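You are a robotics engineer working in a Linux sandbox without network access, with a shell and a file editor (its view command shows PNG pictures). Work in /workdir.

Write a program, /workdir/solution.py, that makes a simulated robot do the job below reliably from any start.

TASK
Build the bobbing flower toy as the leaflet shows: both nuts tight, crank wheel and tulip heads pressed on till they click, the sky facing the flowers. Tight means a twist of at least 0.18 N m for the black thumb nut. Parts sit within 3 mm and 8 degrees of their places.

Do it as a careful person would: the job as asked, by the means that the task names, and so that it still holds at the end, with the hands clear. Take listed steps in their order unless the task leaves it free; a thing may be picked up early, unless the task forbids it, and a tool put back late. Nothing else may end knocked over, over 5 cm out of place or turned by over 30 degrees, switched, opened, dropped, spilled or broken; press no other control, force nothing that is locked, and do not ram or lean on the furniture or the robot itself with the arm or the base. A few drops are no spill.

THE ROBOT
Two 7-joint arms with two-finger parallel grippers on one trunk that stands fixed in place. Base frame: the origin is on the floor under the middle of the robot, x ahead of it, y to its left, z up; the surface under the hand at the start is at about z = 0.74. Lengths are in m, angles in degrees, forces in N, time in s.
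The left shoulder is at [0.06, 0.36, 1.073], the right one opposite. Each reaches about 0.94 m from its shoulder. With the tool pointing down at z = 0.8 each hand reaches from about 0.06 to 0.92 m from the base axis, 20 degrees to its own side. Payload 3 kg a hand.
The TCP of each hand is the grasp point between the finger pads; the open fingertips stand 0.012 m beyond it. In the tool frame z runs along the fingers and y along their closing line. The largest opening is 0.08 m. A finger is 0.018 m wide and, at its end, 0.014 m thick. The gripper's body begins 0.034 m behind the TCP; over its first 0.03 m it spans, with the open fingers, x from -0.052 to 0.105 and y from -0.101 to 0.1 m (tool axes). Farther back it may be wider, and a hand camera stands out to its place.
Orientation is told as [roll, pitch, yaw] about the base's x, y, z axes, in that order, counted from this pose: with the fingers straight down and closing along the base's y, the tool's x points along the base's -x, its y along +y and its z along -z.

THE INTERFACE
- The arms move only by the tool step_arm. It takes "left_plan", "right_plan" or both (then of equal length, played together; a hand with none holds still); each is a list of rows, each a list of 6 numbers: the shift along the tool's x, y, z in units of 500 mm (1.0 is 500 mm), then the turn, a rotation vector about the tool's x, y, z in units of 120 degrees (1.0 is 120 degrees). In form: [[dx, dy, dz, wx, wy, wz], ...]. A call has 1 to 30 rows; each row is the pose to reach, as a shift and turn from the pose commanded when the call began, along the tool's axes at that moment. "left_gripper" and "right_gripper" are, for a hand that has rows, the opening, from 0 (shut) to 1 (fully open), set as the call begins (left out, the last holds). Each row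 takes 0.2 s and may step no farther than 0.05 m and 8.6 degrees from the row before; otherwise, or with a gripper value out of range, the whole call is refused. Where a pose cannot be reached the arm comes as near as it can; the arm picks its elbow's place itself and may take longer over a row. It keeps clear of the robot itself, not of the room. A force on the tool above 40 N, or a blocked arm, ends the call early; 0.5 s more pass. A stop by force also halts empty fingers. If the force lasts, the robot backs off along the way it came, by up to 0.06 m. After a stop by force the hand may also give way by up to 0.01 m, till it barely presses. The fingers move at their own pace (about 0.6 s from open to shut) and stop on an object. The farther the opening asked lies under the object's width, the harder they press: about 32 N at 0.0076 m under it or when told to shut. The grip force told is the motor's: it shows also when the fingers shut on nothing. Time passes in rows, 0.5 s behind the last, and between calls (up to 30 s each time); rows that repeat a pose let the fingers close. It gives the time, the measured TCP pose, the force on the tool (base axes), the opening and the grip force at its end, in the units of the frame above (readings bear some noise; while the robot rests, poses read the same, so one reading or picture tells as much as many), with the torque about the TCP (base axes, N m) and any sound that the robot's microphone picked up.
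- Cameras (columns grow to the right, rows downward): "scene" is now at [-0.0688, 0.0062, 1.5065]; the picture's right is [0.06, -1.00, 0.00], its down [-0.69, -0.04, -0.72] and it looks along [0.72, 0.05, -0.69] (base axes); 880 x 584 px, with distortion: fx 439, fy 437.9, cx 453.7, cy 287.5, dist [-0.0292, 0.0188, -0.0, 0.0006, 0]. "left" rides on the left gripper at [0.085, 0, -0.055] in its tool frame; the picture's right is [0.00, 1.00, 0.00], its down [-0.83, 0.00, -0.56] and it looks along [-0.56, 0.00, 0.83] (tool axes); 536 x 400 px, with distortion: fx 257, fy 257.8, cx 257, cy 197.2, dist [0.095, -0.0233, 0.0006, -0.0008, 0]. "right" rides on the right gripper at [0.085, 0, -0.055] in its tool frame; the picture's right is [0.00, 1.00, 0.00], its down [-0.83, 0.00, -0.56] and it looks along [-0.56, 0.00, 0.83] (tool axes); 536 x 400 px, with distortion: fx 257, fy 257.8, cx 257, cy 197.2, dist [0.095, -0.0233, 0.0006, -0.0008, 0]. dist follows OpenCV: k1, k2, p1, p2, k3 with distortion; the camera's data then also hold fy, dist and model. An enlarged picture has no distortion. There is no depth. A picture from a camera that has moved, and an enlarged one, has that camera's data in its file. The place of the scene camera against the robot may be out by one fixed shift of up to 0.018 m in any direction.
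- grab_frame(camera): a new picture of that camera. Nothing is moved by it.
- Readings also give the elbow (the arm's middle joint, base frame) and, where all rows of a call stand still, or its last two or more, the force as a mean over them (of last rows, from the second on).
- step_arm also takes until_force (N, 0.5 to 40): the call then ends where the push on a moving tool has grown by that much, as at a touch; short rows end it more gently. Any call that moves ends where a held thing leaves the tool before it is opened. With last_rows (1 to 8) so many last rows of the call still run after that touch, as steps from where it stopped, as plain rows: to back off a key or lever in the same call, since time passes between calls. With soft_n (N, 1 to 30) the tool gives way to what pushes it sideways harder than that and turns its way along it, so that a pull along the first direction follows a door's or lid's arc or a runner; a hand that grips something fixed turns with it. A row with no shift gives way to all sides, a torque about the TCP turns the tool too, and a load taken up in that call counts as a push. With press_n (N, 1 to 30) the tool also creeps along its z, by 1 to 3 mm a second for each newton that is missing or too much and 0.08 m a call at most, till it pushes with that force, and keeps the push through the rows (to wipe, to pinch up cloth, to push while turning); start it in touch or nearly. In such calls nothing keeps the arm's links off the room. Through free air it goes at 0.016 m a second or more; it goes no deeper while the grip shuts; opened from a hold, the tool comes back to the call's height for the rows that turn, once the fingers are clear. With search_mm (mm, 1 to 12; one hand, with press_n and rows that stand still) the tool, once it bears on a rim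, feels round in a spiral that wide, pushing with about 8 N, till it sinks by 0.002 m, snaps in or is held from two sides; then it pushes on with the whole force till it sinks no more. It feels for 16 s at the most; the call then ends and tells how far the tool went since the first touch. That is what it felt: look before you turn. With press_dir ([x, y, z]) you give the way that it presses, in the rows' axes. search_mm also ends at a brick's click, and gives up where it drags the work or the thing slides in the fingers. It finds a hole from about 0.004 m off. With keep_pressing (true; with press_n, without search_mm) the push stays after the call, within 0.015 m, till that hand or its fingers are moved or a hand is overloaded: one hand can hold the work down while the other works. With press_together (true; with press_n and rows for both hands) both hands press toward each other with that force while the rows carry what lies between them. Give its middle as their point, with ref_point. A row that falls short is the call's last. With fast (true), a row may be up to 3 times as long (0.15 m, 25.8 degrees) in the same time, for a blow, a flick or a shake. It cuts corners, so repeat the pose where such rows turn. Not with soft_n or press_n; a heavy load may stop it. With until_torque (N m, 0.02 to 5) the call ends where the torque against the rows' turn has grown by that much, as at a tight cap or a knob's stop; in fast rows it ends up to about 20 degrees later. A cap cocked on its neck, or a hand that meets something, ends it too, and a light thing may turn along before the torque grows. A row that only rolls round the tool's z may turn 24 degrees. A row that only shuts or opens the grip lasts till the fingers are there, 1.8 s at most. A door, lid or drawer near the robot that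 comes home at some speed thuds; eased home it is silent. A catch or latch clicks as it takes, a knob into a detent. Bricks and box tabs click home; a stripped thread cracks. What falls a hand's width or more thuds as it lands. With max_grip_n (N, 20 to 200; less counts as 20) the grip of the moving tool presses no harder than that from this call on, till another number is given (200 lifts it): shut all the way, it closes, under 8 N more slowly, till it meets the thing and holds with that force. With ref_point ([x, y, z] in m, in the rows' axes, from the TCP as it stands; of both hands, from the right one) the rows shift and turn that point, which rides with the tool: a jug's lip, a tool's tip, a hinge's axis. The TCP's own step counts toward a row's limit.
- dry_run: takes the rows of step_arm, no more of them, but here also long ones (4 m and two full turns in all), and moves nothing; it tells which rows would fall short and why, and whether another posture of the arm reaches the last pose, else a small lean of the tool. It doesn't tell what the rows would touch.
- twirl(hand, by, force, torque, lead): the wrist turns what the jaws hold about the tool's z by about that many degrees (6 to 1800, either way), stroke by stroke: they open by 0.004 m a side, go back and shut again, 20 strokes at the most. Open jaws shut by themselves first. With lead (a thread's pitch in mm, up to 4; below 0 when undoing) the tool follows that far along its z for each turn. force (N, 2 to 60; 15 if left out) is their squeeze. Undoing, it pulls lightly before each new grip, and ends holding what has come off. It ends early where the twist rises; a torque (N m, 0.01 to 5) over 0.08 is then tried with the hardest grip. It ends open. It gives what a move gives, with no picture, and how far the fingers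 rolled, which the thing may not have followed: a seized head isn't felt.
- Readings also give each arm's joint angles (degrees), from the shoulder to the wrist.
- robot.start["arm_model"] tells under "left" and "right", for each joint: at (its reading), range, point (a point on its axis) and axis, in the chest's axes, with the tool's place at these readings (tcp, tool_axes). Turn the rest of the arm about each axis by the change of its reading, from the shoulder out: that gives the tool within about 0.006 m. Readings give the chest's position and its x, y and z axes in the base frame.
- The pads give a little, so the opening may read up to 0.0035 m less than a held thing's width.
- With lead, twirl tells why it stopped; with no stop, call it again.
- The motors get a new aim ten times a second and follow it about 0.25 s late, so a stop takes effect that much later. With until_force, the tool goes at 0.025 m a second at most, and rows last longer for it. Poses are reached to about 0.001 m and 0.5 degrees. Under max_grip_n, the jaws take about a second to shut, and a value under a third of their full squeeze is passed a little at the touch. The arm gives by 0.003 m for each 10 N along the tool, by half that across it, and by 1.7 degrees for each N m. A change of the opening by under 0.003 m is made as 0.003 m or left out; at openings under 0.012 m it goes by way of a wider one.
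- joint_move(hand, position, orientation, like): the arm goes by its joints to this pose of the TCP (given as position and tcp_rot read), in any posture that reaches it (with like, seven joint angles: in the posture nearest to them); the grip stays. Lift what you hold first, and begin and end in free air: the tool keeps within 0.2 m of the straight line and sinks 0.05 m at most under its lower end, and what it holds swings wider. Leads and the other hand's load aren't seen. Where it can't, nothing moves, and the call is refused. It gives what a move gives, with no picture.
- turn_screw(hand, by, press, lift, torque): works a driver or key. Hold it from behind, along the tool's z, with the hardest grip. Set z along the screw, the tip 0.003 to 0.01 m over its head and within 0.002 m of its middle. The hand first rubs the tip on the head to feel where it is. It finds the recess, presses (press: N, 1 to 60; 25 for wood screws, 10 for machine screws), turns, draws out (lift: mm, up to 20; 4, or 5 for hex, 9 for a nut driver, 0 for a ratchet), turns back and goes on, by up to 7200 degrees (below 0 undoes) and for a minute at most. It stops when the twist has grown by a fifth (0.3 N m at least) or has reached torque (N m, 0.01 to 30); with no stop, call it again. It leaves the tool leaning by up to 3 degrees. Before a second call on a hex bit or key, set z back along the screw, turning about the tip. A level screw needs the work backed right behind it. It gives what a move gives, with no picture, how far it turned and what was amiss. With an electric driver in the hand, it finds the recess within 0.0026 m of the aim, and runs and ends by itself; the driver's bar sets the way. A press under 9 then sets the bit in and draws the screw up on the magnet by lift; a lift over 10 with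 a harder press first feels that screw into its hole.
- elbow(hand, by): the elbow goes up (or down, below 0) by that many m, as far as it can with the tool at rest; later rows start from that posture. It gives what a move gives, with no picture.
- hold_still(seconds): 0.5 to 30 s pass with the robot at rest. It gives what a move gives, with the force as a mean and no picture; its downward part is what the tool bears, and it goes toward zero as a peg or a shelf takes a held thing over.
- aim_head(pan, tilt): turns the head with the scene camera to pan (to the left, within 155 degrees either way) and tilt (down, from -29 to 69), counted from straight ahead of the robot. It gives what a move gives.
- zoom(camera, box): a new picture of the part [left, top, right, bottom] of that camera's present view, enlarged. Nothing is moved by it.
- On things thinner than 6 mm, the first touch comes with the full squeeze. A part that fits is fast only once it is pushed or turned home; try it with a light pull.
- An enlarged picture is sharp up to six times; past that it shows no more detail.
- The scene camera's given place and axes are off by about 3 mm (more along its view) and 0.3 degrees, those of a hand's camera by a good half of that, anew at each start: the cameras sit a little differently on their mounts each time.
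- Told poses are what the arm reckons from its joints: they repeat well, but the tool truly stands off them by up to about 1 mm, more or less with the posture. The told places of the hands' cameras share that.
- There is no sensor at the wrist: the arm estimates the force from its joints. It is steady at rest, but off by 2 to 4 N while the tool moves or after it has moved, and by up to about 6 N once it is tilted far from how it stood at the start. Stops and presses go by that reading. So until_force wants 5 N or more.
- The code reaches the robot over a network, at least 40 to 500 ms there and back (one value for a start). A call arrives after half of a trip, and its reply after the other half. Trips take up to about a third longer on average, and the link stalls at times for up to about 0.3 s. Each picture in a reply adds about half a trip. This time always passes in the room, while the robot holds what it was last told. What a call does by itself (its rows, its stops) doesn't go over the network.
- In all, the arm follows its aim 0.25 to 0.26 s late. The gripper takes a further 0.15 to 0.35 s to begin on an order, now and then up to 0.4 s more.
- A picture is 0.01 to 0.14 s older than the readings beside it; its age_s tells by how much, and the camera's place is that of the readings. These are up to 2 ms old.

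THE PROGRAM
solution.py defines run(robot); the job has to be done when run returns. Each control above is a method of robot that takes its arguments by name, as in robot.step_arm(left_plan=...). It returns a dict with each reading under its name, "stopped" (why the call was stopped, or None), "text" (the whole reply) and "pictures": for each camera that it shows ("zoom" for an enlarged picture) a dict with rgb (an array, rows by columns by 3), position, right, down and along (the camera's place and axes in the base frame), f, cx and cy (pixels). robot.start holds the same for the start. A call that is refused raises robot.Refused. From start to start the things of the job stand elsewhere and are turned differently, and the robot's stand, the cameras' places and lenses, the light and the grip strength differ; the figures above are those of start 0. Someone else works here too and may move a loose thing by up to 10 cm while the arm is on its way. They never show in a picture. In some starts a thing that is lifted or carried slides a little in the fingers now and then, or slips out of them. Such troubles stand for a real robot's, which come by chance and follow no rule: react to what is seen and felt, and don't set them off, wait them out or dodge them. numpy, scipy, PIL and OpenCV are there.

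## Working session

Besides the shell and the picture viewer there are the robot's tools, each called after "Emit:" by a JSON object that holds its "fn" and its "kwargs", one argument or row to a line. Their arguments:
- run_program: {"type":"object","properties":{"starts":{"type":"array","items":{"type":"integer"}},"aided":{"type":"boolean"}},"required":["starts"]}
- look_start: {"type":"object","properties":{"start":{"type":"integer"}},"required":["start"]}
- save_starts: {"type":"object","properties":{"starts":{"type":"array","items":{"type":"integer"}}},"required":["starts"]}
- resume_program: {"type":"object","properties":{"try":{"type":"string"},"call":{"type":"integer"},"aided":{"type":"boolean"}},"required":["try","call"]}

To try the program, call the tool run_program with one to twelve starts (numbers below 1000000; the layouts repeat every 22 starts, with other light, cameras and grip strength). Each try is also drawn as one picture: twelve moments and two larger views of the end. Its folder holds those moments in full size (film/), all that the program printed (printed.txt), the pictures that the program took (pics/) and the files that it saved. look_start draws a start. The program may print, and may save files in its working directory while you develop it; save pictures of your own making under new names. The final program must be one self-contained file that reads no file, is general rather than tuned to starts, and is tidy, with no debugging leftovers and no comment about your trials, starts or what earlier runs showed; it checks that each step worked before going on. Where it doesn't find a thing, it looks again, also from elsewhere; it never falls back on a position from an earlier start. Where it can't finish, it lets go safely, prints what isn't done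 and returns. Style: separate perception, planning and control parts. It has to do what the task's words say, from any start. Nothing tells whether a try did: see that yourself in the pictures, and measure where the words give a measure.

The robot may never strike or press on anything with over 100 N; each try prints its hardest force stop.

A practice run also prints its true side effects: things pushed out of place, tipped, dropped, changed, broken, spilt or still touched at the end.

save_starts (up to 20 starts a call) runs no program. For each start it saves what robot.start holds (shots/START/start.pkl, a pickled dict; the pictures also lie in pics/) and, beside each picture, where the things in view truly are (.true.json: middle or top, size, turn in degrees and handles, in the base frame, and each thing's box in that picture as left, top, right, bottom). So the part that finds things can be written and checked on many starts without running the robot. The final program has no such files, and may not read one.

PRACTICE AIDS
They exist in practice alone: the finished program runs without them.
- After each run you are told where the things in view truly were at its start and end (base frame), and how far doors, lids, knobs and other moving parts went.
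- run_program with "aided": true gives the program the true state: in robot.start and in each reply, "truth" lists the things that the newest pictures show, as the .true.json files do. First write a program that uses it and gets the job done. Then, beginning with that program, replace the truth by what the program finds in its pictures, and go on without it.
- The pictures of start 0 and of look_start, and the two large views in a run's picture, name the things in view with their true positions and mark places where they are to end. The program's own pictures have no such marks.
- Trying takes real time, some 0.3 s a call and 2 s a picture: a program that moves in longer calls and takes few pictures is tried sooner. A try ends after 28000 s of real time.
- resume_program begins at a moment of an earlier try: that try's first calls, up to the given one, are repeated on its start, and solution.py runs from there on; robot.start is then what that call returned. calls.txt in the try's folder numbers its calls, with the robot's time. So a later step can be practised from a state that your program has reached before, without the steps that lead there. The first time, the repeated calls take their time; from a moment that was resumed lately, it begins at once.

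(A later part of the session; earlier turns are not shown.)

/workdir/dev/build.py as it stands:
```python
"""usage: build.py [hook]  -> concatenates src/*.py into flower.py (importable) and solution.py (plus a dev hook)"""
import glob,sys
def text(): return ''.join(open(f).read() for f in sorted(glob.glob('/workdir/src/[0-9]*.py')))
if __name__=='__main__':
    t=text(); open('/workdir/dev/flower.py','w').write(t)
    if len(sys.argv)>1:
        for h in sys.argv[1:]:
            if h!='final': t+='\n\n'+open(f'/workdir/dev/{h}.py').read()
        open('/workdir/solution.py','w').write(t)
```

Emit:
{"fn": "run_program", "kwargs": {
  "starts": [345,336,401,402,403,404,405,406,407,408],
  "aided": true
}}

```text
start 345: the program ran to its end; ended at 2021 s after 598 calls; force stops 0; side effects: none; picture: runs/057_start345/film.png
truly, at the start (base frame, m): crank toy base middle [0.814, 0.069, 0.798], turned -88.0 degrees; blue side wall middle [0.6, 0.397, 0.791], turned -73.0 degrees; blue side wall middle [0.617, 0.342, 0.791], turned -73.0 degrees; camshaft middle [0.672, 0.085, 0.773], turned 100.0 degrees; green deck middle [0.569, 0.068, 0.753], turned -84.0 degrees; medium green stem middle [0.854, -0.313, 0.809], turned -90.0 degrees; leaf pair middle [0.617, -0.151, 0.747], turned -134.0 degrees; long green stem middle [0.853, -0.221, 0.821], turned -90.0 degrees; leaf pair middle [0.659, -0.223, 0.747], turned -95.0 degrees; short green stem middle [0.853, -0.267, 0.798], turned -90.0 degrees; leaf pair middle [0.649, -0.32, 0.747], turned -102.0 degrees; red toadstool middle [0.853, -0.175, 0.784], turned -90.0 degrees; white fence middle [0.813, 0.377, 0.775], turned -76.0 degrees; sky board middle [0.873, 0.392, 0.852], turned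 -76.0 degrees; black thumb nut middle [0.613, -0.092, 0.748], turned -95.0 degrees; black thumb nut middle [0.583, -0.217, 0.748], turned -81.0 degrees
truly, at the end (base frame, m): crank toy base middle [0.74, 0.051, 0.798], turned -90.0 degrees; blue side wall middle [0.739, 0.166, 0.789], turned -90.0 degrees; blue side wall middle [0.741, -0.064, 0.789], turned -90.0 degrees; camshaft middle [0.74, 0.045, 0.801], turned 0.0 degrees; green deck middle [0.74, 0.051, 0.845], turned -90.0 degrees; medium green stem middle [0.739, 0.104, 0.874], turned -91.0 degrees; leaf pair middle [0.742, 0.0, 0.879], turned -89.0 degrees; long green stem middle [0.742, 0.051, 0.895], turned -90.0 degrees; leaf pair middle [0.738, 0.105, 0.899], turned -90.0 degrees; short green stem middle [0.741, -0.001, 0.865], turned -87.0 degrees; leaf pair middle [0.744, 0.051, 0.931], turned -90.0 degrees; red toadstool middle [0.692, 0.136, 0.77], turned -120.0 degrees; white fence middle [0.69, 0.021, 0.773], turned -90.0 degrees; sky board middle [0.792, 0.052, 0.85], turned -90.0 degrees; black thumb nut middle [0.719, 0.143, 0.852], turned -93.0 degrees; black thumb nut middle [0.76, -0.041, 0.852], turned -122.0 degrees
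[] 598 calls 1336 s real 2020.6 s robot

start 336: the program ran to its end; ended at 1864 s after 621 calls; force stops 0; side effects: none; picture: runs/057_start336/film.png
truly, at the start (base frame, m): crank toy base middle [0.812, 0.073, 0.798], turned -83.0 degrees; blue side wall middle [0.636, 0.364, 0.791], turned -93.0 degrees; blue side wall middle [0.633, 0.306, 0.791], turned -93.0 degrees; camshaft middle [0.663, 0.025, 0.773], turned 101.0 degrees; green deck middle [0.583, 0.064, 0.753], turned -84.0 degrees; medium green stem middle [0.835, -0.331, 0.809], turned -121.0 degrees; leaf pair middle [0.688, -0.171, 0.747], turned -114.0 degrees; long green stem middle [0.882, -0.252, 0.821], turned -121.0 degrees; leaf pair middle [0.579, -0.22, 0.747], turned -90.0 degrees; short green stem middle [0.859, -0.291, 0.798], turned -121.0 degrees; leaf pair middle [0.6, -0.294, 0.747], turned -44.0 degrees; red toadstool middle [0.906, -0.213, 0.784], turned -121.0 degrees; white fence middle [0.826, 0.361, 0.775], turned -72.0 degrees; sky board middle [0.885, 0.38, 0.852], turned -72.0 degrees; black thumb nut middle [0.553, -0.125, 0.748], turned -117.0 degrees; black thumb nut middle [0.621, -0.165, 0.748], turned -73.0 degrees
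truly, at the end (base frame, m): crank toy base middle [0.731, 0.018, 0.798], turned -89.0 degrees; blue side wall middle [0.729, 0.133, 0.789], turned -89.0 degrees; blue side wall middle [0.735, -0.097, 0.789], turned -88.0 degrees; camshaft middle [0.731, 0.012, 0.801], turned 1.0 degrees; green deck middle [0.732, 0.017, 0.845], turned -89.0 degrees; medium green stem middle [0.729, 0.07, 0.874], turned -88.0 degrees; leaf pair middle [0.728, 0.071, 0.898], turned -90.0 degrees; long green stem middle [0.734, 0.018, 0.894], turned -88.0 degrees; leaf pair middle [0.734, -0.034, 0.879], turned -87.0 degrees; short green stem middle [0.734, -0.034, 0.866], turned -89.0 degrees; leaf pair middle [0.735, 0.018, 0.931], turned 92.0 degrees; red toadstool middle [0.681, 0.102, 0.77], turned -87.0 degrees; white fence middle [0.682, -0.013, 0.773], turned -88.0 degrees; sky board middle [0.784, 0.019, 0.85], turned -89.0 degrees; black thumb nut middle [0.709, 0.109, 0.852], turned -64.0 degrees; black thumb nut middle [0.754, -0.074, 0.852], turned -118.0 degrees
[] 621 calls 1257 s real 1863.6 s robot

start 401: the program ran to its end; ended at 1834 s after 600 calls; force stops 0; side effects: none; picture: runs/057_start401/film.png
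truly, at the start (base frame, m): crank toy base middle [0.814, 0.054, 0.798], turned -94.0 degrees; blue side wall middle [0.63, 0.381, 0.791], turned -98.0 degrees; blue side wall middle [0.621, 0.324, 0.791], turned -98.0 degrees; camshaft middle [0.677, 0.07, 0.773], turned 101.0 degrees; green deck middle [0.582, 0.08, 0.753], turned -83.0 degrees; medium green stem middle [0.84, -0.297, 0.809], turned -92.0 degrees; leaf pair middle [0.698, -0.141, 0.747], turned -107.0 degrees; long green stem middle [0.843, -0.205, 0.821], turned -92.0 degrees; leaf pair middle [0.659, -0.227, 0.747], turned -85.0 degrees; short green stem middle [0.841, -0.251, 0.798], turned -92.0 degrees; leaf pair middle [0.684, -0.363, 0.747], turned -34.0 degrees; red toadstool middle [0.844, -0.159, 0.784], turned -92.0 degrees; white fence middle [0.817, 0.333, 0.775], turned -88.0 degrees; sky board middle [0.88, 0.335, 0.852], turned -88.0 degrees; black thumb nut middle [0.592, -0.092, 0.748], turned -57.0 degrees; black thumb nut middle [0.617, -0.193, 0.748], turned -81.0 degrees
truly, at the end (base frame, m): crank toy base middle [0.746, 0.059, 0.798], turned -89.0 degrees; blue side wall middle [0.745, 0.175, 0.789], turned -89.0 degrees; blue side wall middle [0.748, -0.055, 0.789], turned -89.0 degrees; camshaft middle [0.746, 0.053, 0.801], turned 1.0 degrees; green deck middle [0.746, 0.059, 0.845], turned -89.0 degrees; medium green stem middle [0.745, 0.11, 0.874], turned -87.0 degrees; leaf pair middle [0.744, 0.109, 0.899], turned -89.0 degrees; long green stem middle [0.748, 0.059, 0.895], turned -90.0 degrees; leaf pair middle [0.75, 0.059, 0.931], turned -90.0 degrees; short green stem middle [0.748, 0.008, 0.865], turned -86.0 degrees; leaf pair middle [0.749, 0.008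, 0.879], turned -89.0 degrees; red toadstool middle [0.697, 0.144, 0.77], turned -134.0 degrees; white fence middle [0.697, 0.029, 0.773], turned -89.0 degrees; sky board middle [0.798, 0.06, 0.85], turned -89.0 degrees; black thumb nut middle [0.725, 0.151, 0.852], turned -54.0 degrees; black thumb nut middle [0.767, -0.032, 0.852], turned 28.0 degrees
[] 600 calls 1260 s real 1834.0 s robot

start 402: the program ran to its end; ended at 2002 s after 606 calls; force stops 0; side effects: none; picture: runs/057_start402/film.png
truly, at the start (base frame, m): crank toy base middle [0.812, 0.073, 0.798], turned -83.0 degrees; blue side wall middle [0.636, 0.364, 0.791], turned -93.0 degrees; blue side wall middle [0.633, 0.306, 0.791], turned -93.0 degrees; camshaft middle [0.663, 0.025, 0.773], turned 101.0 degrees; green deck middle [0.583, 0.064, 0.753], turned -84.0 degrees; medium green stem middle [0.835, -0.331, 0.809], turned -121.0 degrees; leaf pair middle [0.688, -0.171, 0.747], turned -114.0 degrees; long green stem middle [0.882, -0.252, 0.821], turned -121.0 degrees; leaf pair middle [0.579, -0.22, 0.747], turned -90.0 degrees; short green stem middle [0.859, -0.291, 0.798], turned -121.0 degrees; leaf pair middle [0.6, -0.294, 0.747], turned -44.0 degrees; red toadstool middle [0.906, -0.213, 0.784], turned -121.0 degrees; white fence middle [0.826, 0.361, 0.775], turned -72.0 degrees; sky board middle [0.885, 0.38, 0.852], turned -72.0 degrees; black thumb nut middle [0.553, -0.125, 0.748], turned -117.0 degrees; black thumb nut middle [0.621, -0.165, 0.748], turned -73.0 degrees
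truly, at the end (base frame, m): crank toy base middle [0.733, -0.014, 0.798], turned -89.0 degrees; blue side wall middle [0.73, 0.101, 0.789], turned -89.0 degrees; blue side wall middle [0.736, -0.129, 0.789], turned -89.0 degrees; camshaft middle [0.732, -0.02, 0.801], turned 1.0 degrees; green deck middle [0.733, -0.015, 0.845], turned -89.0 degrees; medium green stem middle [0.733, 0.037, 0.873], turned -85.0 degrees; leaf pair middle [0.733, 0.037, 0.898], turned -90.0 degrees; long green stem middle [0.735, -0.013, 0.894], turned -88.0 degrees; leaf pair middle [0.736, -0.068, 0.88], turned -89.0 degrees; short green stem middle [0.735, -0.067, 0.867], turned 92.0 degrees; leaf pair middle [0.737, -0.012, 0.93], turned -87.0 degrees; red toadstool middle [0.683, 0.07, 0.77], turned -89.0 degrees; white fence middle [0.684, -0.045, 0.773], turned -89.0 degrees; sky board middle [0.785, -0.013, 0.85], turned -89.0 degrees; black thumb nut middle [0.711, 0.077, 0.852], turned -60.0 degrees; black thumb nut middle [0.755, -0.106, 0.852], turned -135.0 degrees
[] 606 calls 1365 s real 2002.1 s robot

start 403: the program ran to its end; ended at 1925 s after 667 calls; force stops 0; side effects: none; picture: runs/057_start403/film.png
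truly, at the start (base frame, m): crank toy base middle [0.815, 0.05, 0.798], turned -98.0 degrees; blue side wall middle [0.6, 0.372, 0.791], turned -68.0 degrees; blue side wall middle [0.621, 0.318, 0.791], turned -68.0 degrees; camshaft middle [0.684, 0.069, 0.773], turned 100.0 degrees; green deck middle [0.563, 0.069, 0.753], turned -91.0 degrees; medium green stem middle [0.863, -0.315, 0.809], turned -83.0 degrees; leaf pair middle [0.615, -0.102, 0.747], turned -112.0 degrees; long green stem middle [0.852, -0.224, 0.821], turned -83.0 degrees; leaf pair middle [0.601, -0.251, 0.747], turned -90.0 degrees; short green stem middle [0.858, -0.27, 0.798], turned -83.0 degrees; leaf pair middle [0.591, -0.324, 0.747], turned -29.0 degrees; red toadstool middle [0.847, -0.178, 0.784], turned -83.0 degrees; white fence middle [0.827, 0.37, 0.775], turned -107.0 degrees; sky board middle [0.886, 0.351, 0.852], turned -107.0 degrees; black thumb nut middle [0.684, -0.097, 0.748], turned -105.0 degrees; black thumb nut middle [0.633, -0.171, 0.748], turned -92.0 degrees
truly, at the end (base frame, m): crank toy base middle [0.752, 0.088, 0.798], turned -89.0 degrees; blue side wall middle [0.749, 0.204, 0.789], turned 91.0 degrees; blue side wall middle [0.755, -0.026, 0.789], turned 92.0 degrees; camshaft middle [0.752, 0.082, 0.801], turned 1.0 degrees; green deck middle [0.752, 0.088, 0.845], turned -89.0 degrees; medium green stem middle [0.75, 0.139, 0.873], turned -91.0 degrees; leaf pair middle [0.752, 0.035, 0.881], turned -89.0 degrees; long green stem middle [0.754, 0.088, 0.893], turned -88.0 degrees; leaf pair middle [0.749, 0.138, 0.898], turned -89.0 degrees; short green stem middle [0.753, 0.035, 0.868], turned -86.0 degrees; leaf pair middle [0.756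, 0.089, 0.93], turned -88.0 degrees; red toadstool middle [0.702, 0.173, 0.77], turned -148.0 degrees; white fence middle [0.703, 0.057, 0.773], turned -89.0 degrees; sky board middle [0.804, 0.089, 0.85], turned -89.0 degrees; black thumb nut middle [0.73, 0.18, 0.852], turned 135.0 degrees; black thumb nut middle [0.774, -0.003, 0.852], turned -127.0 degrees
[] 667 calls 1346 s real 1925.3 s robot

start 404: the program ran to its end; ended at 1753 s after 595 calls; force stops 0; side effects: none; picture: runs/057_start404/film.png
truly, at the start (base frame, m): crank toy base middle [0.816, 0.042, 0.798], turned -83.0 degrees; blue side wall middle [0.686, 0.428, 0.791], turned -68.0 degrees; blue side wall middle [0.708, 0.374, 0.791], turned -68.0 degrees; camshaft middle [0.662, 0.08, 0.773], turned 97.0 degrees; green deck middle [0.566, 0.116, 0.753], turned -91.0 degrees; medium green stem middle [0.827, -0.343, 0.809], turned -93.0 degrees; leaf pair middle [0.633, -0.181, 0.747], turned -109.0 degrees; long green stem middle [0.832, -0.251, 0.821], turned -93.0 degrees; leaf pair middle [0.68, -0.22, 0.747], turned -80.0 degrees; short green stem middle [0.829, -0.297, 0.798], turned -93.0 degrees; leaf pair middle [0.62, -0.349, 0.747], turned -50.0 degrees; red toadstool middle [0.835, -0.205, 0.784], turned -93.0 degrees; white fence middle [0.852, 0.313, 0.775], turned -93.0 degrees; sky board middle [0.914, 0.31, 0.852], turned -93.0 degrees; black thumb nut middle [0.634, -0.102, 0.748], turned -87.0 degrees; black thumb nut middle [0.581, -0.2, 0.748], turned -118.0 degrees
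truly, at the end (base frame, m): crank toy base middle [0.728, 0.041, 0.798], turned -91.0 degrees; blue side wall middle [0.73, 0.157, 0.789], turned -91.0 degrees; blue side wall middle [0.727, -0.073, 0.789], turned -91.0 degrees; camshaft middle [0.728, 0.035, 0.801], turned -1.0 degrees; green deck middle [0.729, 0.041, 0.845], turned -91.0 degrees; medium green stem middle [0.728, 0.094, 0.874], turned -93.0 degrees; leaf pair middle [0.729, -0.012, 0.878], turned -92.0 degrees; long green stem middle [0.731, 0.041, 0.895], turned -90.0 degrees; leaf pair middle [0.732, 0.041, 0.931], turned -90.0 degrees; short green stem middle [0.728, -0.011, 0.865], turned -91.0 degrees; leaf pair middle [0.727, 0.095, 0.899], turned -91.0 degrees; red toadstool middle [0.682, 0.127, 0.77], turned -63.0 degrees; white fence middle [0.678, 0.012, 0.773], turned -91.0 degrees; sky board middle [0.78, 0.041, 0.85], turned -91.0 degrees; black thumb nut middle [0.747, -0.051, 0.852], turned -142.0 degrees; black thumb nut middle [0.71, 0.134, 0.852], turned -46.0 degrees
[] 595 calls 1188 s real 1752.6 s robot

start 405: the program ran to its end; ended at 1735 s after 592 calls; force stops 0; side effects: none; picture: runs/057_start405/film.png
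truly, at the start (base frame, m): crank toy base middle [0.807, 0.042, 0.798], turned -91.0 degrees; blue side wall middle [0.664, 0.384, 0.791], turned -85.0 degrees; blue side wall middle [0.668, 0.326, 0.791], turned -85.0 degrees; camshaft middle [0.675, 0.051, 0.773], turned 92.0 degrees; green deck middle [0.575, 0.038, 0.753], turned -96.0 degrees; medium green stem middle [0.84, -0.347, 0.809], turned -86.0 degrees; leaf pair middle [0.649, -0.152, 0.747], turned -106.0 degrees; long green stem middle [0.833, -0.255, 0.821], turned -86.0 degrees; leaf pair middle [0.622, -0.251, 0.747], turned -98.0 degrees; short green stem middle [0.837, -0.301, 0.798], turned -86.0 degrees; leaf pair middle [0.695, -0.282, 0.747], turned -45.0 degrees; red toadstool middle [0.83, -0.209, 0.784], turned -86.0 degrees; white fence middle [0.835, 0.306, 0.775], turned -57.0 degrees; sky board middle [0.887, 0.34, 0.852], turned -57.0 degrees; black thumb nut middle [0.556, -0.154, 0.748], turned -111.0 degrees; black thumb nut middle [0.738, -0.166, 0.748], turned -67.0 degrees
truly, at the end (base frame, m): crank toy base middle [0.745, 0.072, 0.798], turned -88.0 degrees; blue side wall middle [0.741, 0.187, 0.789], turned -88.0 degrees; blue side wall middle [0.75, -0.043, 0.789], turned -88.0 degrees; camshaft middle [0.746, 0.066, 0.801], turned 2.0 degrees; green deck middle [0.746, 0.072, 0.845], turned -88.0 degrees; medium green stem middle [0.743, 0.125, 0.874], turned -89.0 degrees; leaf pair middle [0.749, 0.019, 0.878], turned -83.0 degrees; long green stem middle [0.748, 0.072, 0.895], turned -88.0 degrees; leaf pair middle [0.749, 0.072, 0.931], turned -87.0 degrees; short green stem middle [0.748, 0.019, 0.865], turned -80.0 degrees; leaf pair middle [0.741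, 0.125, 0.899], turned -90.0 degrees; red toadstool middle [0.694, 0.155, 0.77], turned -29.0 degrees; white fence middle [0.697, 0.04, 0.773], turned -88.0 degrees; sky board middle [0.798, 0.074, 0.85], turned -88.0 degrees; black thumb nut middle [0.722, 0.163, 0.852], turned -52.0 degrees; black thumb nut middle [0.769, -0.019, 0.852], turned -95.0 degrees
[] 592 calls 1175 s real 1735.4 s robot

start 406: the program ran to its end; ended at 2033 s after 653 calls; force stops 0; side effects: none; picture: runs/057_start406/film.png
truly, at the start (base frame, m): crank toy base middle [0.786, 0.044, 0.798], turned -91.0 degrees; blue side wall middle [0.573, 0.367, 0.791], turned -80.0 degrees; blue side wall middle [0.583, 0.31, 0.791], turned -80.0 degrees; camshaft middle [0.663, 0.043, 0.773], turned 100.0 degrees; green deck middle [0.59, 0.045, 0.753], turned -88.0 degrees; medium green stem middle [0.83, -0.317, 0.809], turned -89.0 degrees; leaf pair middle [0.685, -0.148, 0.747], turned -88.0 degrees; long green stem middle [0.827, -0.225, 0.821], turned -89.0 degrees; leaf pair middle [0.66, -0.249, 0.747], turned -52.0 degrees; short green stem middle [0.829, -0.271, 0.798], turned -89.0 degrees; leaf pair middle [0.588, -0.284, 0.747], turned -51.0 degrees; red toadstool middle [0.826, -0.179, 0.784], turned -89.0 degrees; white fence middle [0.895, 0.253, 0.775], turned -90.0 degrees; sky board middle [0.958, 0.254, 0.852], turned -90.0 degrees; black thumb nut middle [0.609, -0.138, 0.748], turned -114.0 degrees; black thumb nut middle [0.6, -0.192, 0.748], turned -108.0 degrees
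truly, at the end (base frame, m): crank toy base middle [0.726, -0.063, 0.798], turned -93.0 degrees; blue side wall middle [0.732, 0.053, 0.789], turned -93.0 degrees; blue side wall middle [0.72, -0.177, 0.789], turned -93.0 degrees; camshaft middle [0.726, -0.069, 0.801], turned -3.0 degrees; green deck middle [0.727, -0.063, 0.845], turned -93.0 degrees; medium green stem middle [0.728, -0.011, 0.874], turned -82.0 degrees; leaf pair middle [0.727, -0.011, 0.899], turned -88.0 degrees; long green stem middle [0.729, -0.063, 0.895], turned -85.0 degrees; leaf pair middle [0.731, -0.064, 0.931], turned -91.0 degrees; short green stem middle [0.725, -0.115, 0.865], turned -88.0 degrees; leaf pair middle [0.726, -0.114, 0.878], turned -92.0 degrees; red toadstool middle [0.683, 0.025, 0.77], turned -137.0 degrees; white fence middle [0.675, -0.09, 0.773], turned -93.0 degrees; sky board middle [0.778, -0.066, 0.85], turned -93.0 degrees; black thumb nut middle [0.711, 0.03, 0.852], turned -113.0 degrees; black thumb nut middle [0.741, -0.156, 0.852], turned -132.0 degrees
[] 653 calls 1353 s real 2032.9 s robot

start 407: the program ran to its end; ended at 2276 s after 718 calls; force stops 0; side effects: none; picture: runs/057_start407/film.png
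truly, at the start (base frame, m): crank toy base middle [0.787, 0.04, 0.798], turned -94.0 degrees; blue side wall middle [0.662, 0.355, 0.791], turned -125.0 degrees; blue side wall middle [0.629, 0.307, 0.791], turned -125.0 degrees; camshaft middle [0.663, 0.043, 0.773], turned 100.0 degrees; green deck middle [0.577, 0.037, 0.753], turned -99.0 degrees; medium green stem middle [0.838, -0.347, 0.809], turned -90.0 degrees; leaf pair middle [0.649, -0.15, 0.747], turned -135.0 degrees; long green stem middle [0.838, -0.255, 0.821], turned -90.0 degrees; leaf pair middle [0.608, -0.244, 0.747], turned -71.0 degrees; short green stem middle [0.838, -0.301, 0.798], turned -90.0 degrees; leaf pair middle [0.696, -0.277, 0.747], turned -46.0 degrees; red toadstool middle [0.838, -0.209, 0.784], turned -90.0 degrees; white fence middle [0.856, 0.351, 0.775], turned -58.0 degrees; sky board middle [0.908, 0.384, 0.852], turned -58.0 degrees; black thumb nut middle [0.558, -0.142, 0.748], turned -87.0 degrees; black thumb nut middle [0.553, -0.213, 0.748], turned -99.0 degrees
truly, at the end (base frame, m): crank toy base middle [0.73, -0.164, 0.798], turned -90.0 degrees; blue side wall middle [0.729, -0.048, 0.789], turned -90.0 degrees; blue side wall middle [0.73, -0.278, 0.789], turned -90.0 degrees; camshaft middle [0.73, -0.17, 0.801], turned -179.0 degrees; green deck middle [0.73, -0.164, 0.845], turned -90.0 degrees; medium green stem middle [0.728, -0.112, 0.875], turned -89.0 degrees; leaf pair middle [0.729, -0.217, 0.877], turned -89.0 degrees; long green stem middle [0.728, -0.164, 0.895], turned -89.0 degrees; leaf pair middle [0.727, -0.164, 0.931], turned -90.0 degrees; short green stem middle [0.729, -0.216, 0.864], turned -89.0 degrees; leaf pair middle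 [0.727, -0.113, 0.9], turned -88.0 degrees; red toadstool middle [0.681, -0.079, 0.77], turned -44.0 degrees; white fence middle [0.68, -0.194, 0.773], turned -90.0 degrees; sky board middle [0.763, 0.199, 0.743], turned -59.0 degrees; black thumb nut middle [0.709, -0.072, 0.852], turned -33.0 degrees; black thumb nut middle [0.75, -0.255, 0.852], turned 178.0 degrees
['sky'] 718 calls 1602 s real 2122.3 s robot

start 408: the program ran to its end; ended at 2020 s after 638 calls; force stops 0; side effects: none; picture: runs/057_start408/film.png
truly, at the start (base frame, m): crank toy base middle [0.814, 0.049, 0.798], turned -93.0 degrees; blue side wall middle [0.588, 0.348, 0.791], turned -78.0 degrees; blue side wall middle [0.6, 0.291, 0.791], turned -78.0 degrees; camshaft middle [0.677, 0.038, 0.773], turned 102.0 degrees; green deck middle [0.579, 0.031, 0.753], turned -83.0 degrees; medium green stem middle [0.874, -0.346, 0.809], turned -77.0 degrees; leaf pair middle [0.711, -0.158, 0.747], turned -92.0 degrees; long green stem middle [0.853, -0.257, 0.821], turned -77.0 degrees; leaf pair middle [0.672, -0.237, 0.747], turned -88.0 degrees; short green stem middle [0.863, -0.302, 0.798], turned -77.0 degrees; leaf pair middle [0.576, -0.291, 0.747], turned -96.0 degrees; red toadstool middle [0.842, -0.212, 0.784], turned -77.0 degrees; white fence middle [0.846, 0.373, 0.775], turned -75.0 degrees; sky board middle [0.906, 0.389, 0.852], turned -75.0 degrees; black thumb nut middle [0.573, -0.134, 0.748], turned -119.0 degrees; black thumb nut middle [0.608, -0.225, 0.748], turned -91.0 degrees
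truly, at the end (base frame, m): crank toy base middle [0.744, 0.064, 0.798], turned -90.0 degrees; blue side wall middle [0.743, 0.179, 0.789], turned -90.0 degrees; blue side wall middle [0.744, -0.051, 0.789], turned -90.0 degrees; camshaft middle [0.743, 0.058, 0.801], turned 0.0 degrees; green deck middle [0.744, 0.063, 0.845], turned -90.0 degrees; medium green stem middle [0.745, 0.115, 0.873], turned -85.0 degrees; leaf pair middle [0.747, 0.063, 0.93], turned -92.0 degrees; long green stem middle [0.746, 0.063, 0.894], turned -95.0 degrees; leaf pair middle [0.746, 0.115, 0.898], turned -90.0 degrees; short green stem middle [0.745, 0.011, 0.867], turned -93.0 degrees; leaf pair middle [0.746, 0.01, 0.88], turned -90.0 degrees; red toadstool middle [0.695, 0.148, 0.77], turned -105.0 degrees; white fence middle [0.694, 0.034, 0.773], turned -90.0 degrees; sky board middle [0.796, 0.064, 0.85], turned -90.0 degrees; black thumb nut middle [0.723, 0.155, 0.852], turned -59.0 degrees; black thumb nut middle [0.764, -0.028, 0.852], turned -140.0 degrees
[] 638 calls 1278 s real 2019.5 s robot
```

```bash
cd /workdir; W=700 python tools/story.py 057 2>&1 | cut -c1-900 | head -60; for s in 345 336 401 402 403 404 405 406 407 408; do echo "== $s"; grep -h "BIAS\|-> peck\|PRINT" runs/057_start$s/log.txt | cut -c1-140; done
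```

```text
== 057_start336
== 057_start345
== 057_start401
== 057_start402
== 057_start403
== 057_start404
== 057_start405
== 057_start406
  i16 445 yellow tulip GONE
== 057_start407
  i5 151 fingers didn't close on nut
  end 597 sky slipped out of fingers; 614 give_room x2; 639 rake; 656 give_room x2; 674 rake; 682 NOPLAN sky; 691 give_room; 691 rake; 708 give_room; 708 rake; 708 NOGET sky; 709 give_room; 709 rake; 709 NOGET sky; 710 give_room; 710 rake; 710 NOGET sky; 711 give_room; 711 rake; 711 NOGET sky; 712 give_room; 712 rake; 712 NOGET sky; 713 give_room; 713 rake; 713 NOGET sky; 714 give_room; 714 rake; 714 NOGET sky; 715 give_room; 715 rake; 715 NOGET sky; 716 give_room; 716 rake; 716 NOGET sky; 717 give_room; 717 rake; 717 NOGET sky
== 057_start408
  i4 107 deck slipped out of fingers; 126 deck has been moved
== 345
[393 903s] BIAS purple tulip [-0.8  2.   0. ]
[395 908s]   -> peck True 4.3s
[416 950s] BIAS red tulip [-1.4  0.7  0. ]
[418 955s]   -> peck True 5.3s
[442 1015s]   -> peck True 5.6s
== 336
[387 771s] BIAS purple tulip [2.2 0.3 0. ]
[389 774s]   -> peck True 3.3s
[411 817s] BIAS red tulip [1.  1.3 0. ]
[413 821s]   -> peck True 4.1s
[438 876s]   -> peck True 5.0s
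== 401
[397 858s] BIAS purple tulip [-0.3  2.2  0. ]
[399 863s]   -> peck True 4.3s
[423 907s] BIAS red tulip [ 0.3 -1.6  0. ]
[425 912s]   -> peck True 5.0s
[448 956s]   -> peck True 5.5s
== 402
[389 883s] BIAS purple tulip [2.2 0.5 0. ]
[391 887s]   -> peck True 3.7s
[414 934s] BIAS red tulip [ 0.1 -1.6  0. ]
[416 939s]   -> peck True 4.5s
[440 993s]   -> peck True 5.2s
== 403
[434 903s] BIAS purple tulip [ 1.8 -1.3  0. ]
[436 906s]   -> peck True 3.2s
[459 947s] BIAS red tulip [-0.5 -1.5  0. ]
[461 951s]   -> peck True 4.4s
[485 1003s]   -> peck True 5.3s
== 404
[390 752s] BIAS purple tulip [-1.  -1.9  0. ]
[392 756s]   -> peck True 4.8s
[413 805s] BIAS red tulip [-1.1 -1.2  0. ]
[415 809s]   -> peck True 4.8s
[441 863s]   -> peck True 4.2s
== 405
[392 776s] BIAS purple tulip [-1.  2.  0.]
[394 780s]   -> peck True 4.0s
[415 818s] BIAS red tulip [0.2 1.6 0. ]
[417 823s]   -> peck True 5.0s
[441 877s]   -> peck True 5.4s
== 406
[408 869s] BIAS purple tulip [-2.1 -0.5  0. ]
[410 872s]   -> peck True 3.4s
[433 912s] BIAS red tulip [-1.6 -0.2  0. ]
[435 916s]   -> peck True 4.1s
[445 935s] PRINT Trouble: the yellow tulip isn't where it was.
[476 993s]   -> peck True 5.5s
== 407
[151 213s] PRINT Trouble: the fingers didn't close on the nut.
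[429 846s] BIAS purple tulip [-2.1 -0.8  0. ]
[431 851s]   -> peck True 4.9s
[452 892s] BIAS red tulip [-1.6  0.1  0. ]
[454 896s]   -> peck True 4.0s
[479 943s]   -> peck True 4.8s
[597 1162s] PRINT Trouble: the sky slipped out of the fingers.
[682 1362s] PRINT Trouble: no hand can bring the sky to its place as things stand.
[708 1429s] PRINT Trouble: no hand gets at the sky.
[709 1449s] PRINT Trouble: no hand gets at the sky.
[710 1467s] PRINT Trouble: no hand gets at the sky.
[711 1486s] PRINT Trouble: no hand gets at the sky.
[712 1504s] PRINT Trouble: no hand gets at the sky.
[713 1523s] PRINT Trouble: no hand gets at the sky.
[714 1540s] PRINT Trouble: no hand gets at the sky.
[715 1558s] PRINT Trouble: no hand gets at the sky.
[716 1577s] PRINT Trouble: no hand gets at the sky.
[717 1597s] PRINT Trouble: no hand gets at the sky.
== 408
[107 185s] PRINT Trouble: the deck slipped out of the fingers.
[126 207s] PRINT Trouble: the deck has been moved.
[433 872s] BIAS purple tulip [0.9 2.  0. ]
[435 876s]   -> peck True 3.8s
[456 916s] BIAS red tulip [-1.3 -1.   0. ]
[458 920s]   -> peck True 4.4s
[482 972s]   -> peck True 5.3s
```

View /workdir/runs/057_start407/film.png

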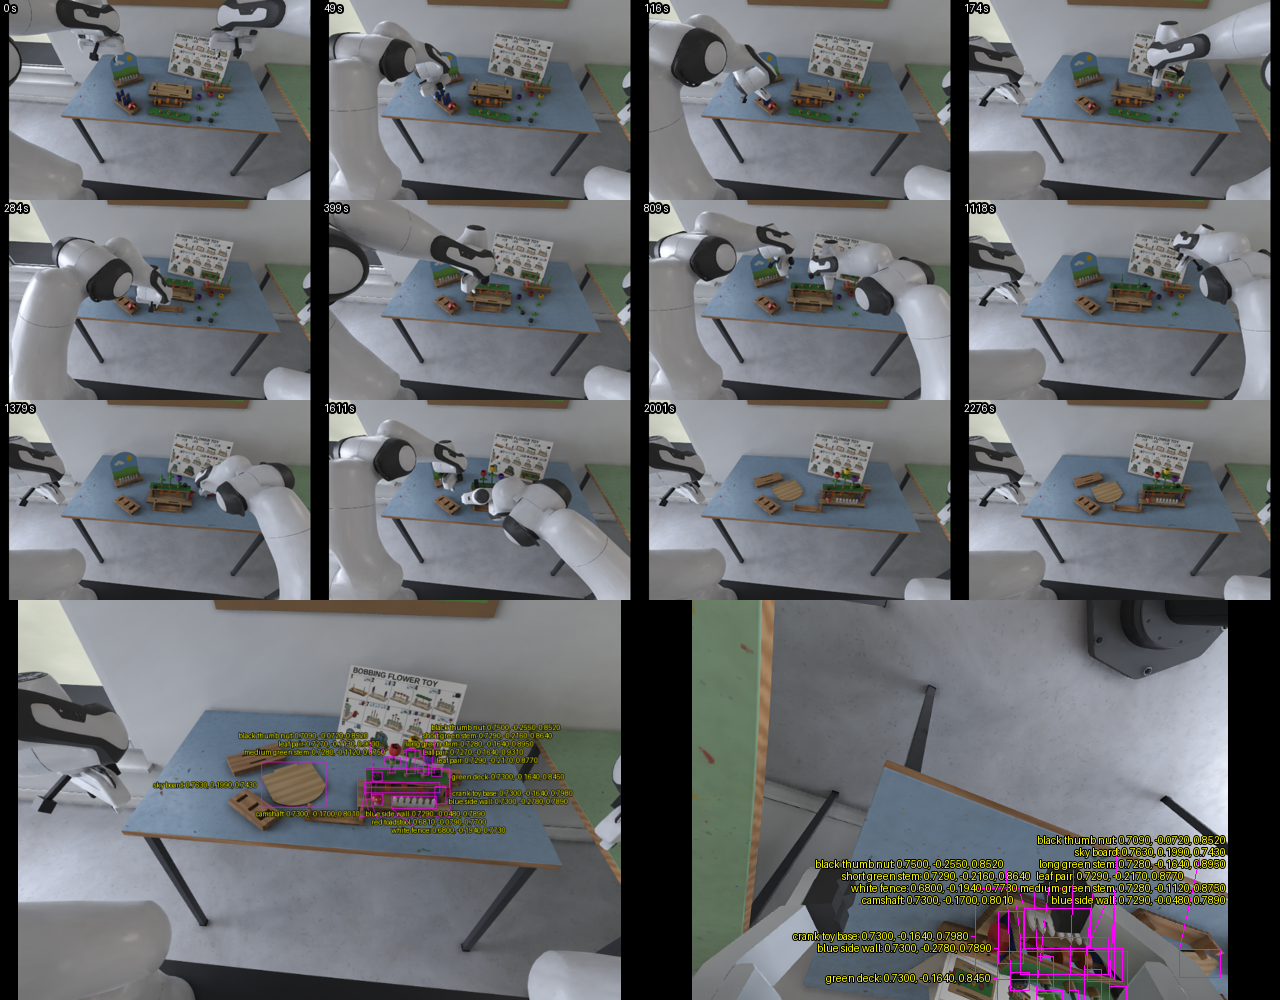

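```bash
cd /workdir; python dev/build.py final; cp solution.py /tmp/final_058.py; cp -r src /tmp/src_058; wc solution.py; grep -n "open(\|pickle\|LOG\|truth\|import " solution.py; head -30 solution.py; python -c "import solution"
```

```text
  2984  18776 151704 solution.py
6:import contextlib
7:import copy
8:import functools
9:import itertools
11:import cv2
12:import numpy as np
13:from scipy.spatial import cKDTree
14:from scipy.spatial.transform import Rotation
"""Builds the bobbing flower toy as its leaflet shows.

The file has six parts: geometry, the shapes of the things, perception, planning, control and the job.
Poses are 4 x 4 matrices in the robot's base frame, in metres; shapes are written in millimetres.
"""
import contextlib
import copy
import functools
import itertools

import cv2
import numpy as np
from scipy.spatial import cKDTree
from scipy.spatial.transform import Rotation

# ======================================================================================================
# Geometry
# ======================================================================================================

MM = 0.001
X, Y, Z = np.eye(3)
TABLE = 0.74


def unit(v):
    v = np.asarray(v, float)
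    return v / np.maximum(np.linalg.norm(v, axis=-1, keepdims=True), 1e-12)


def norm(v):
```

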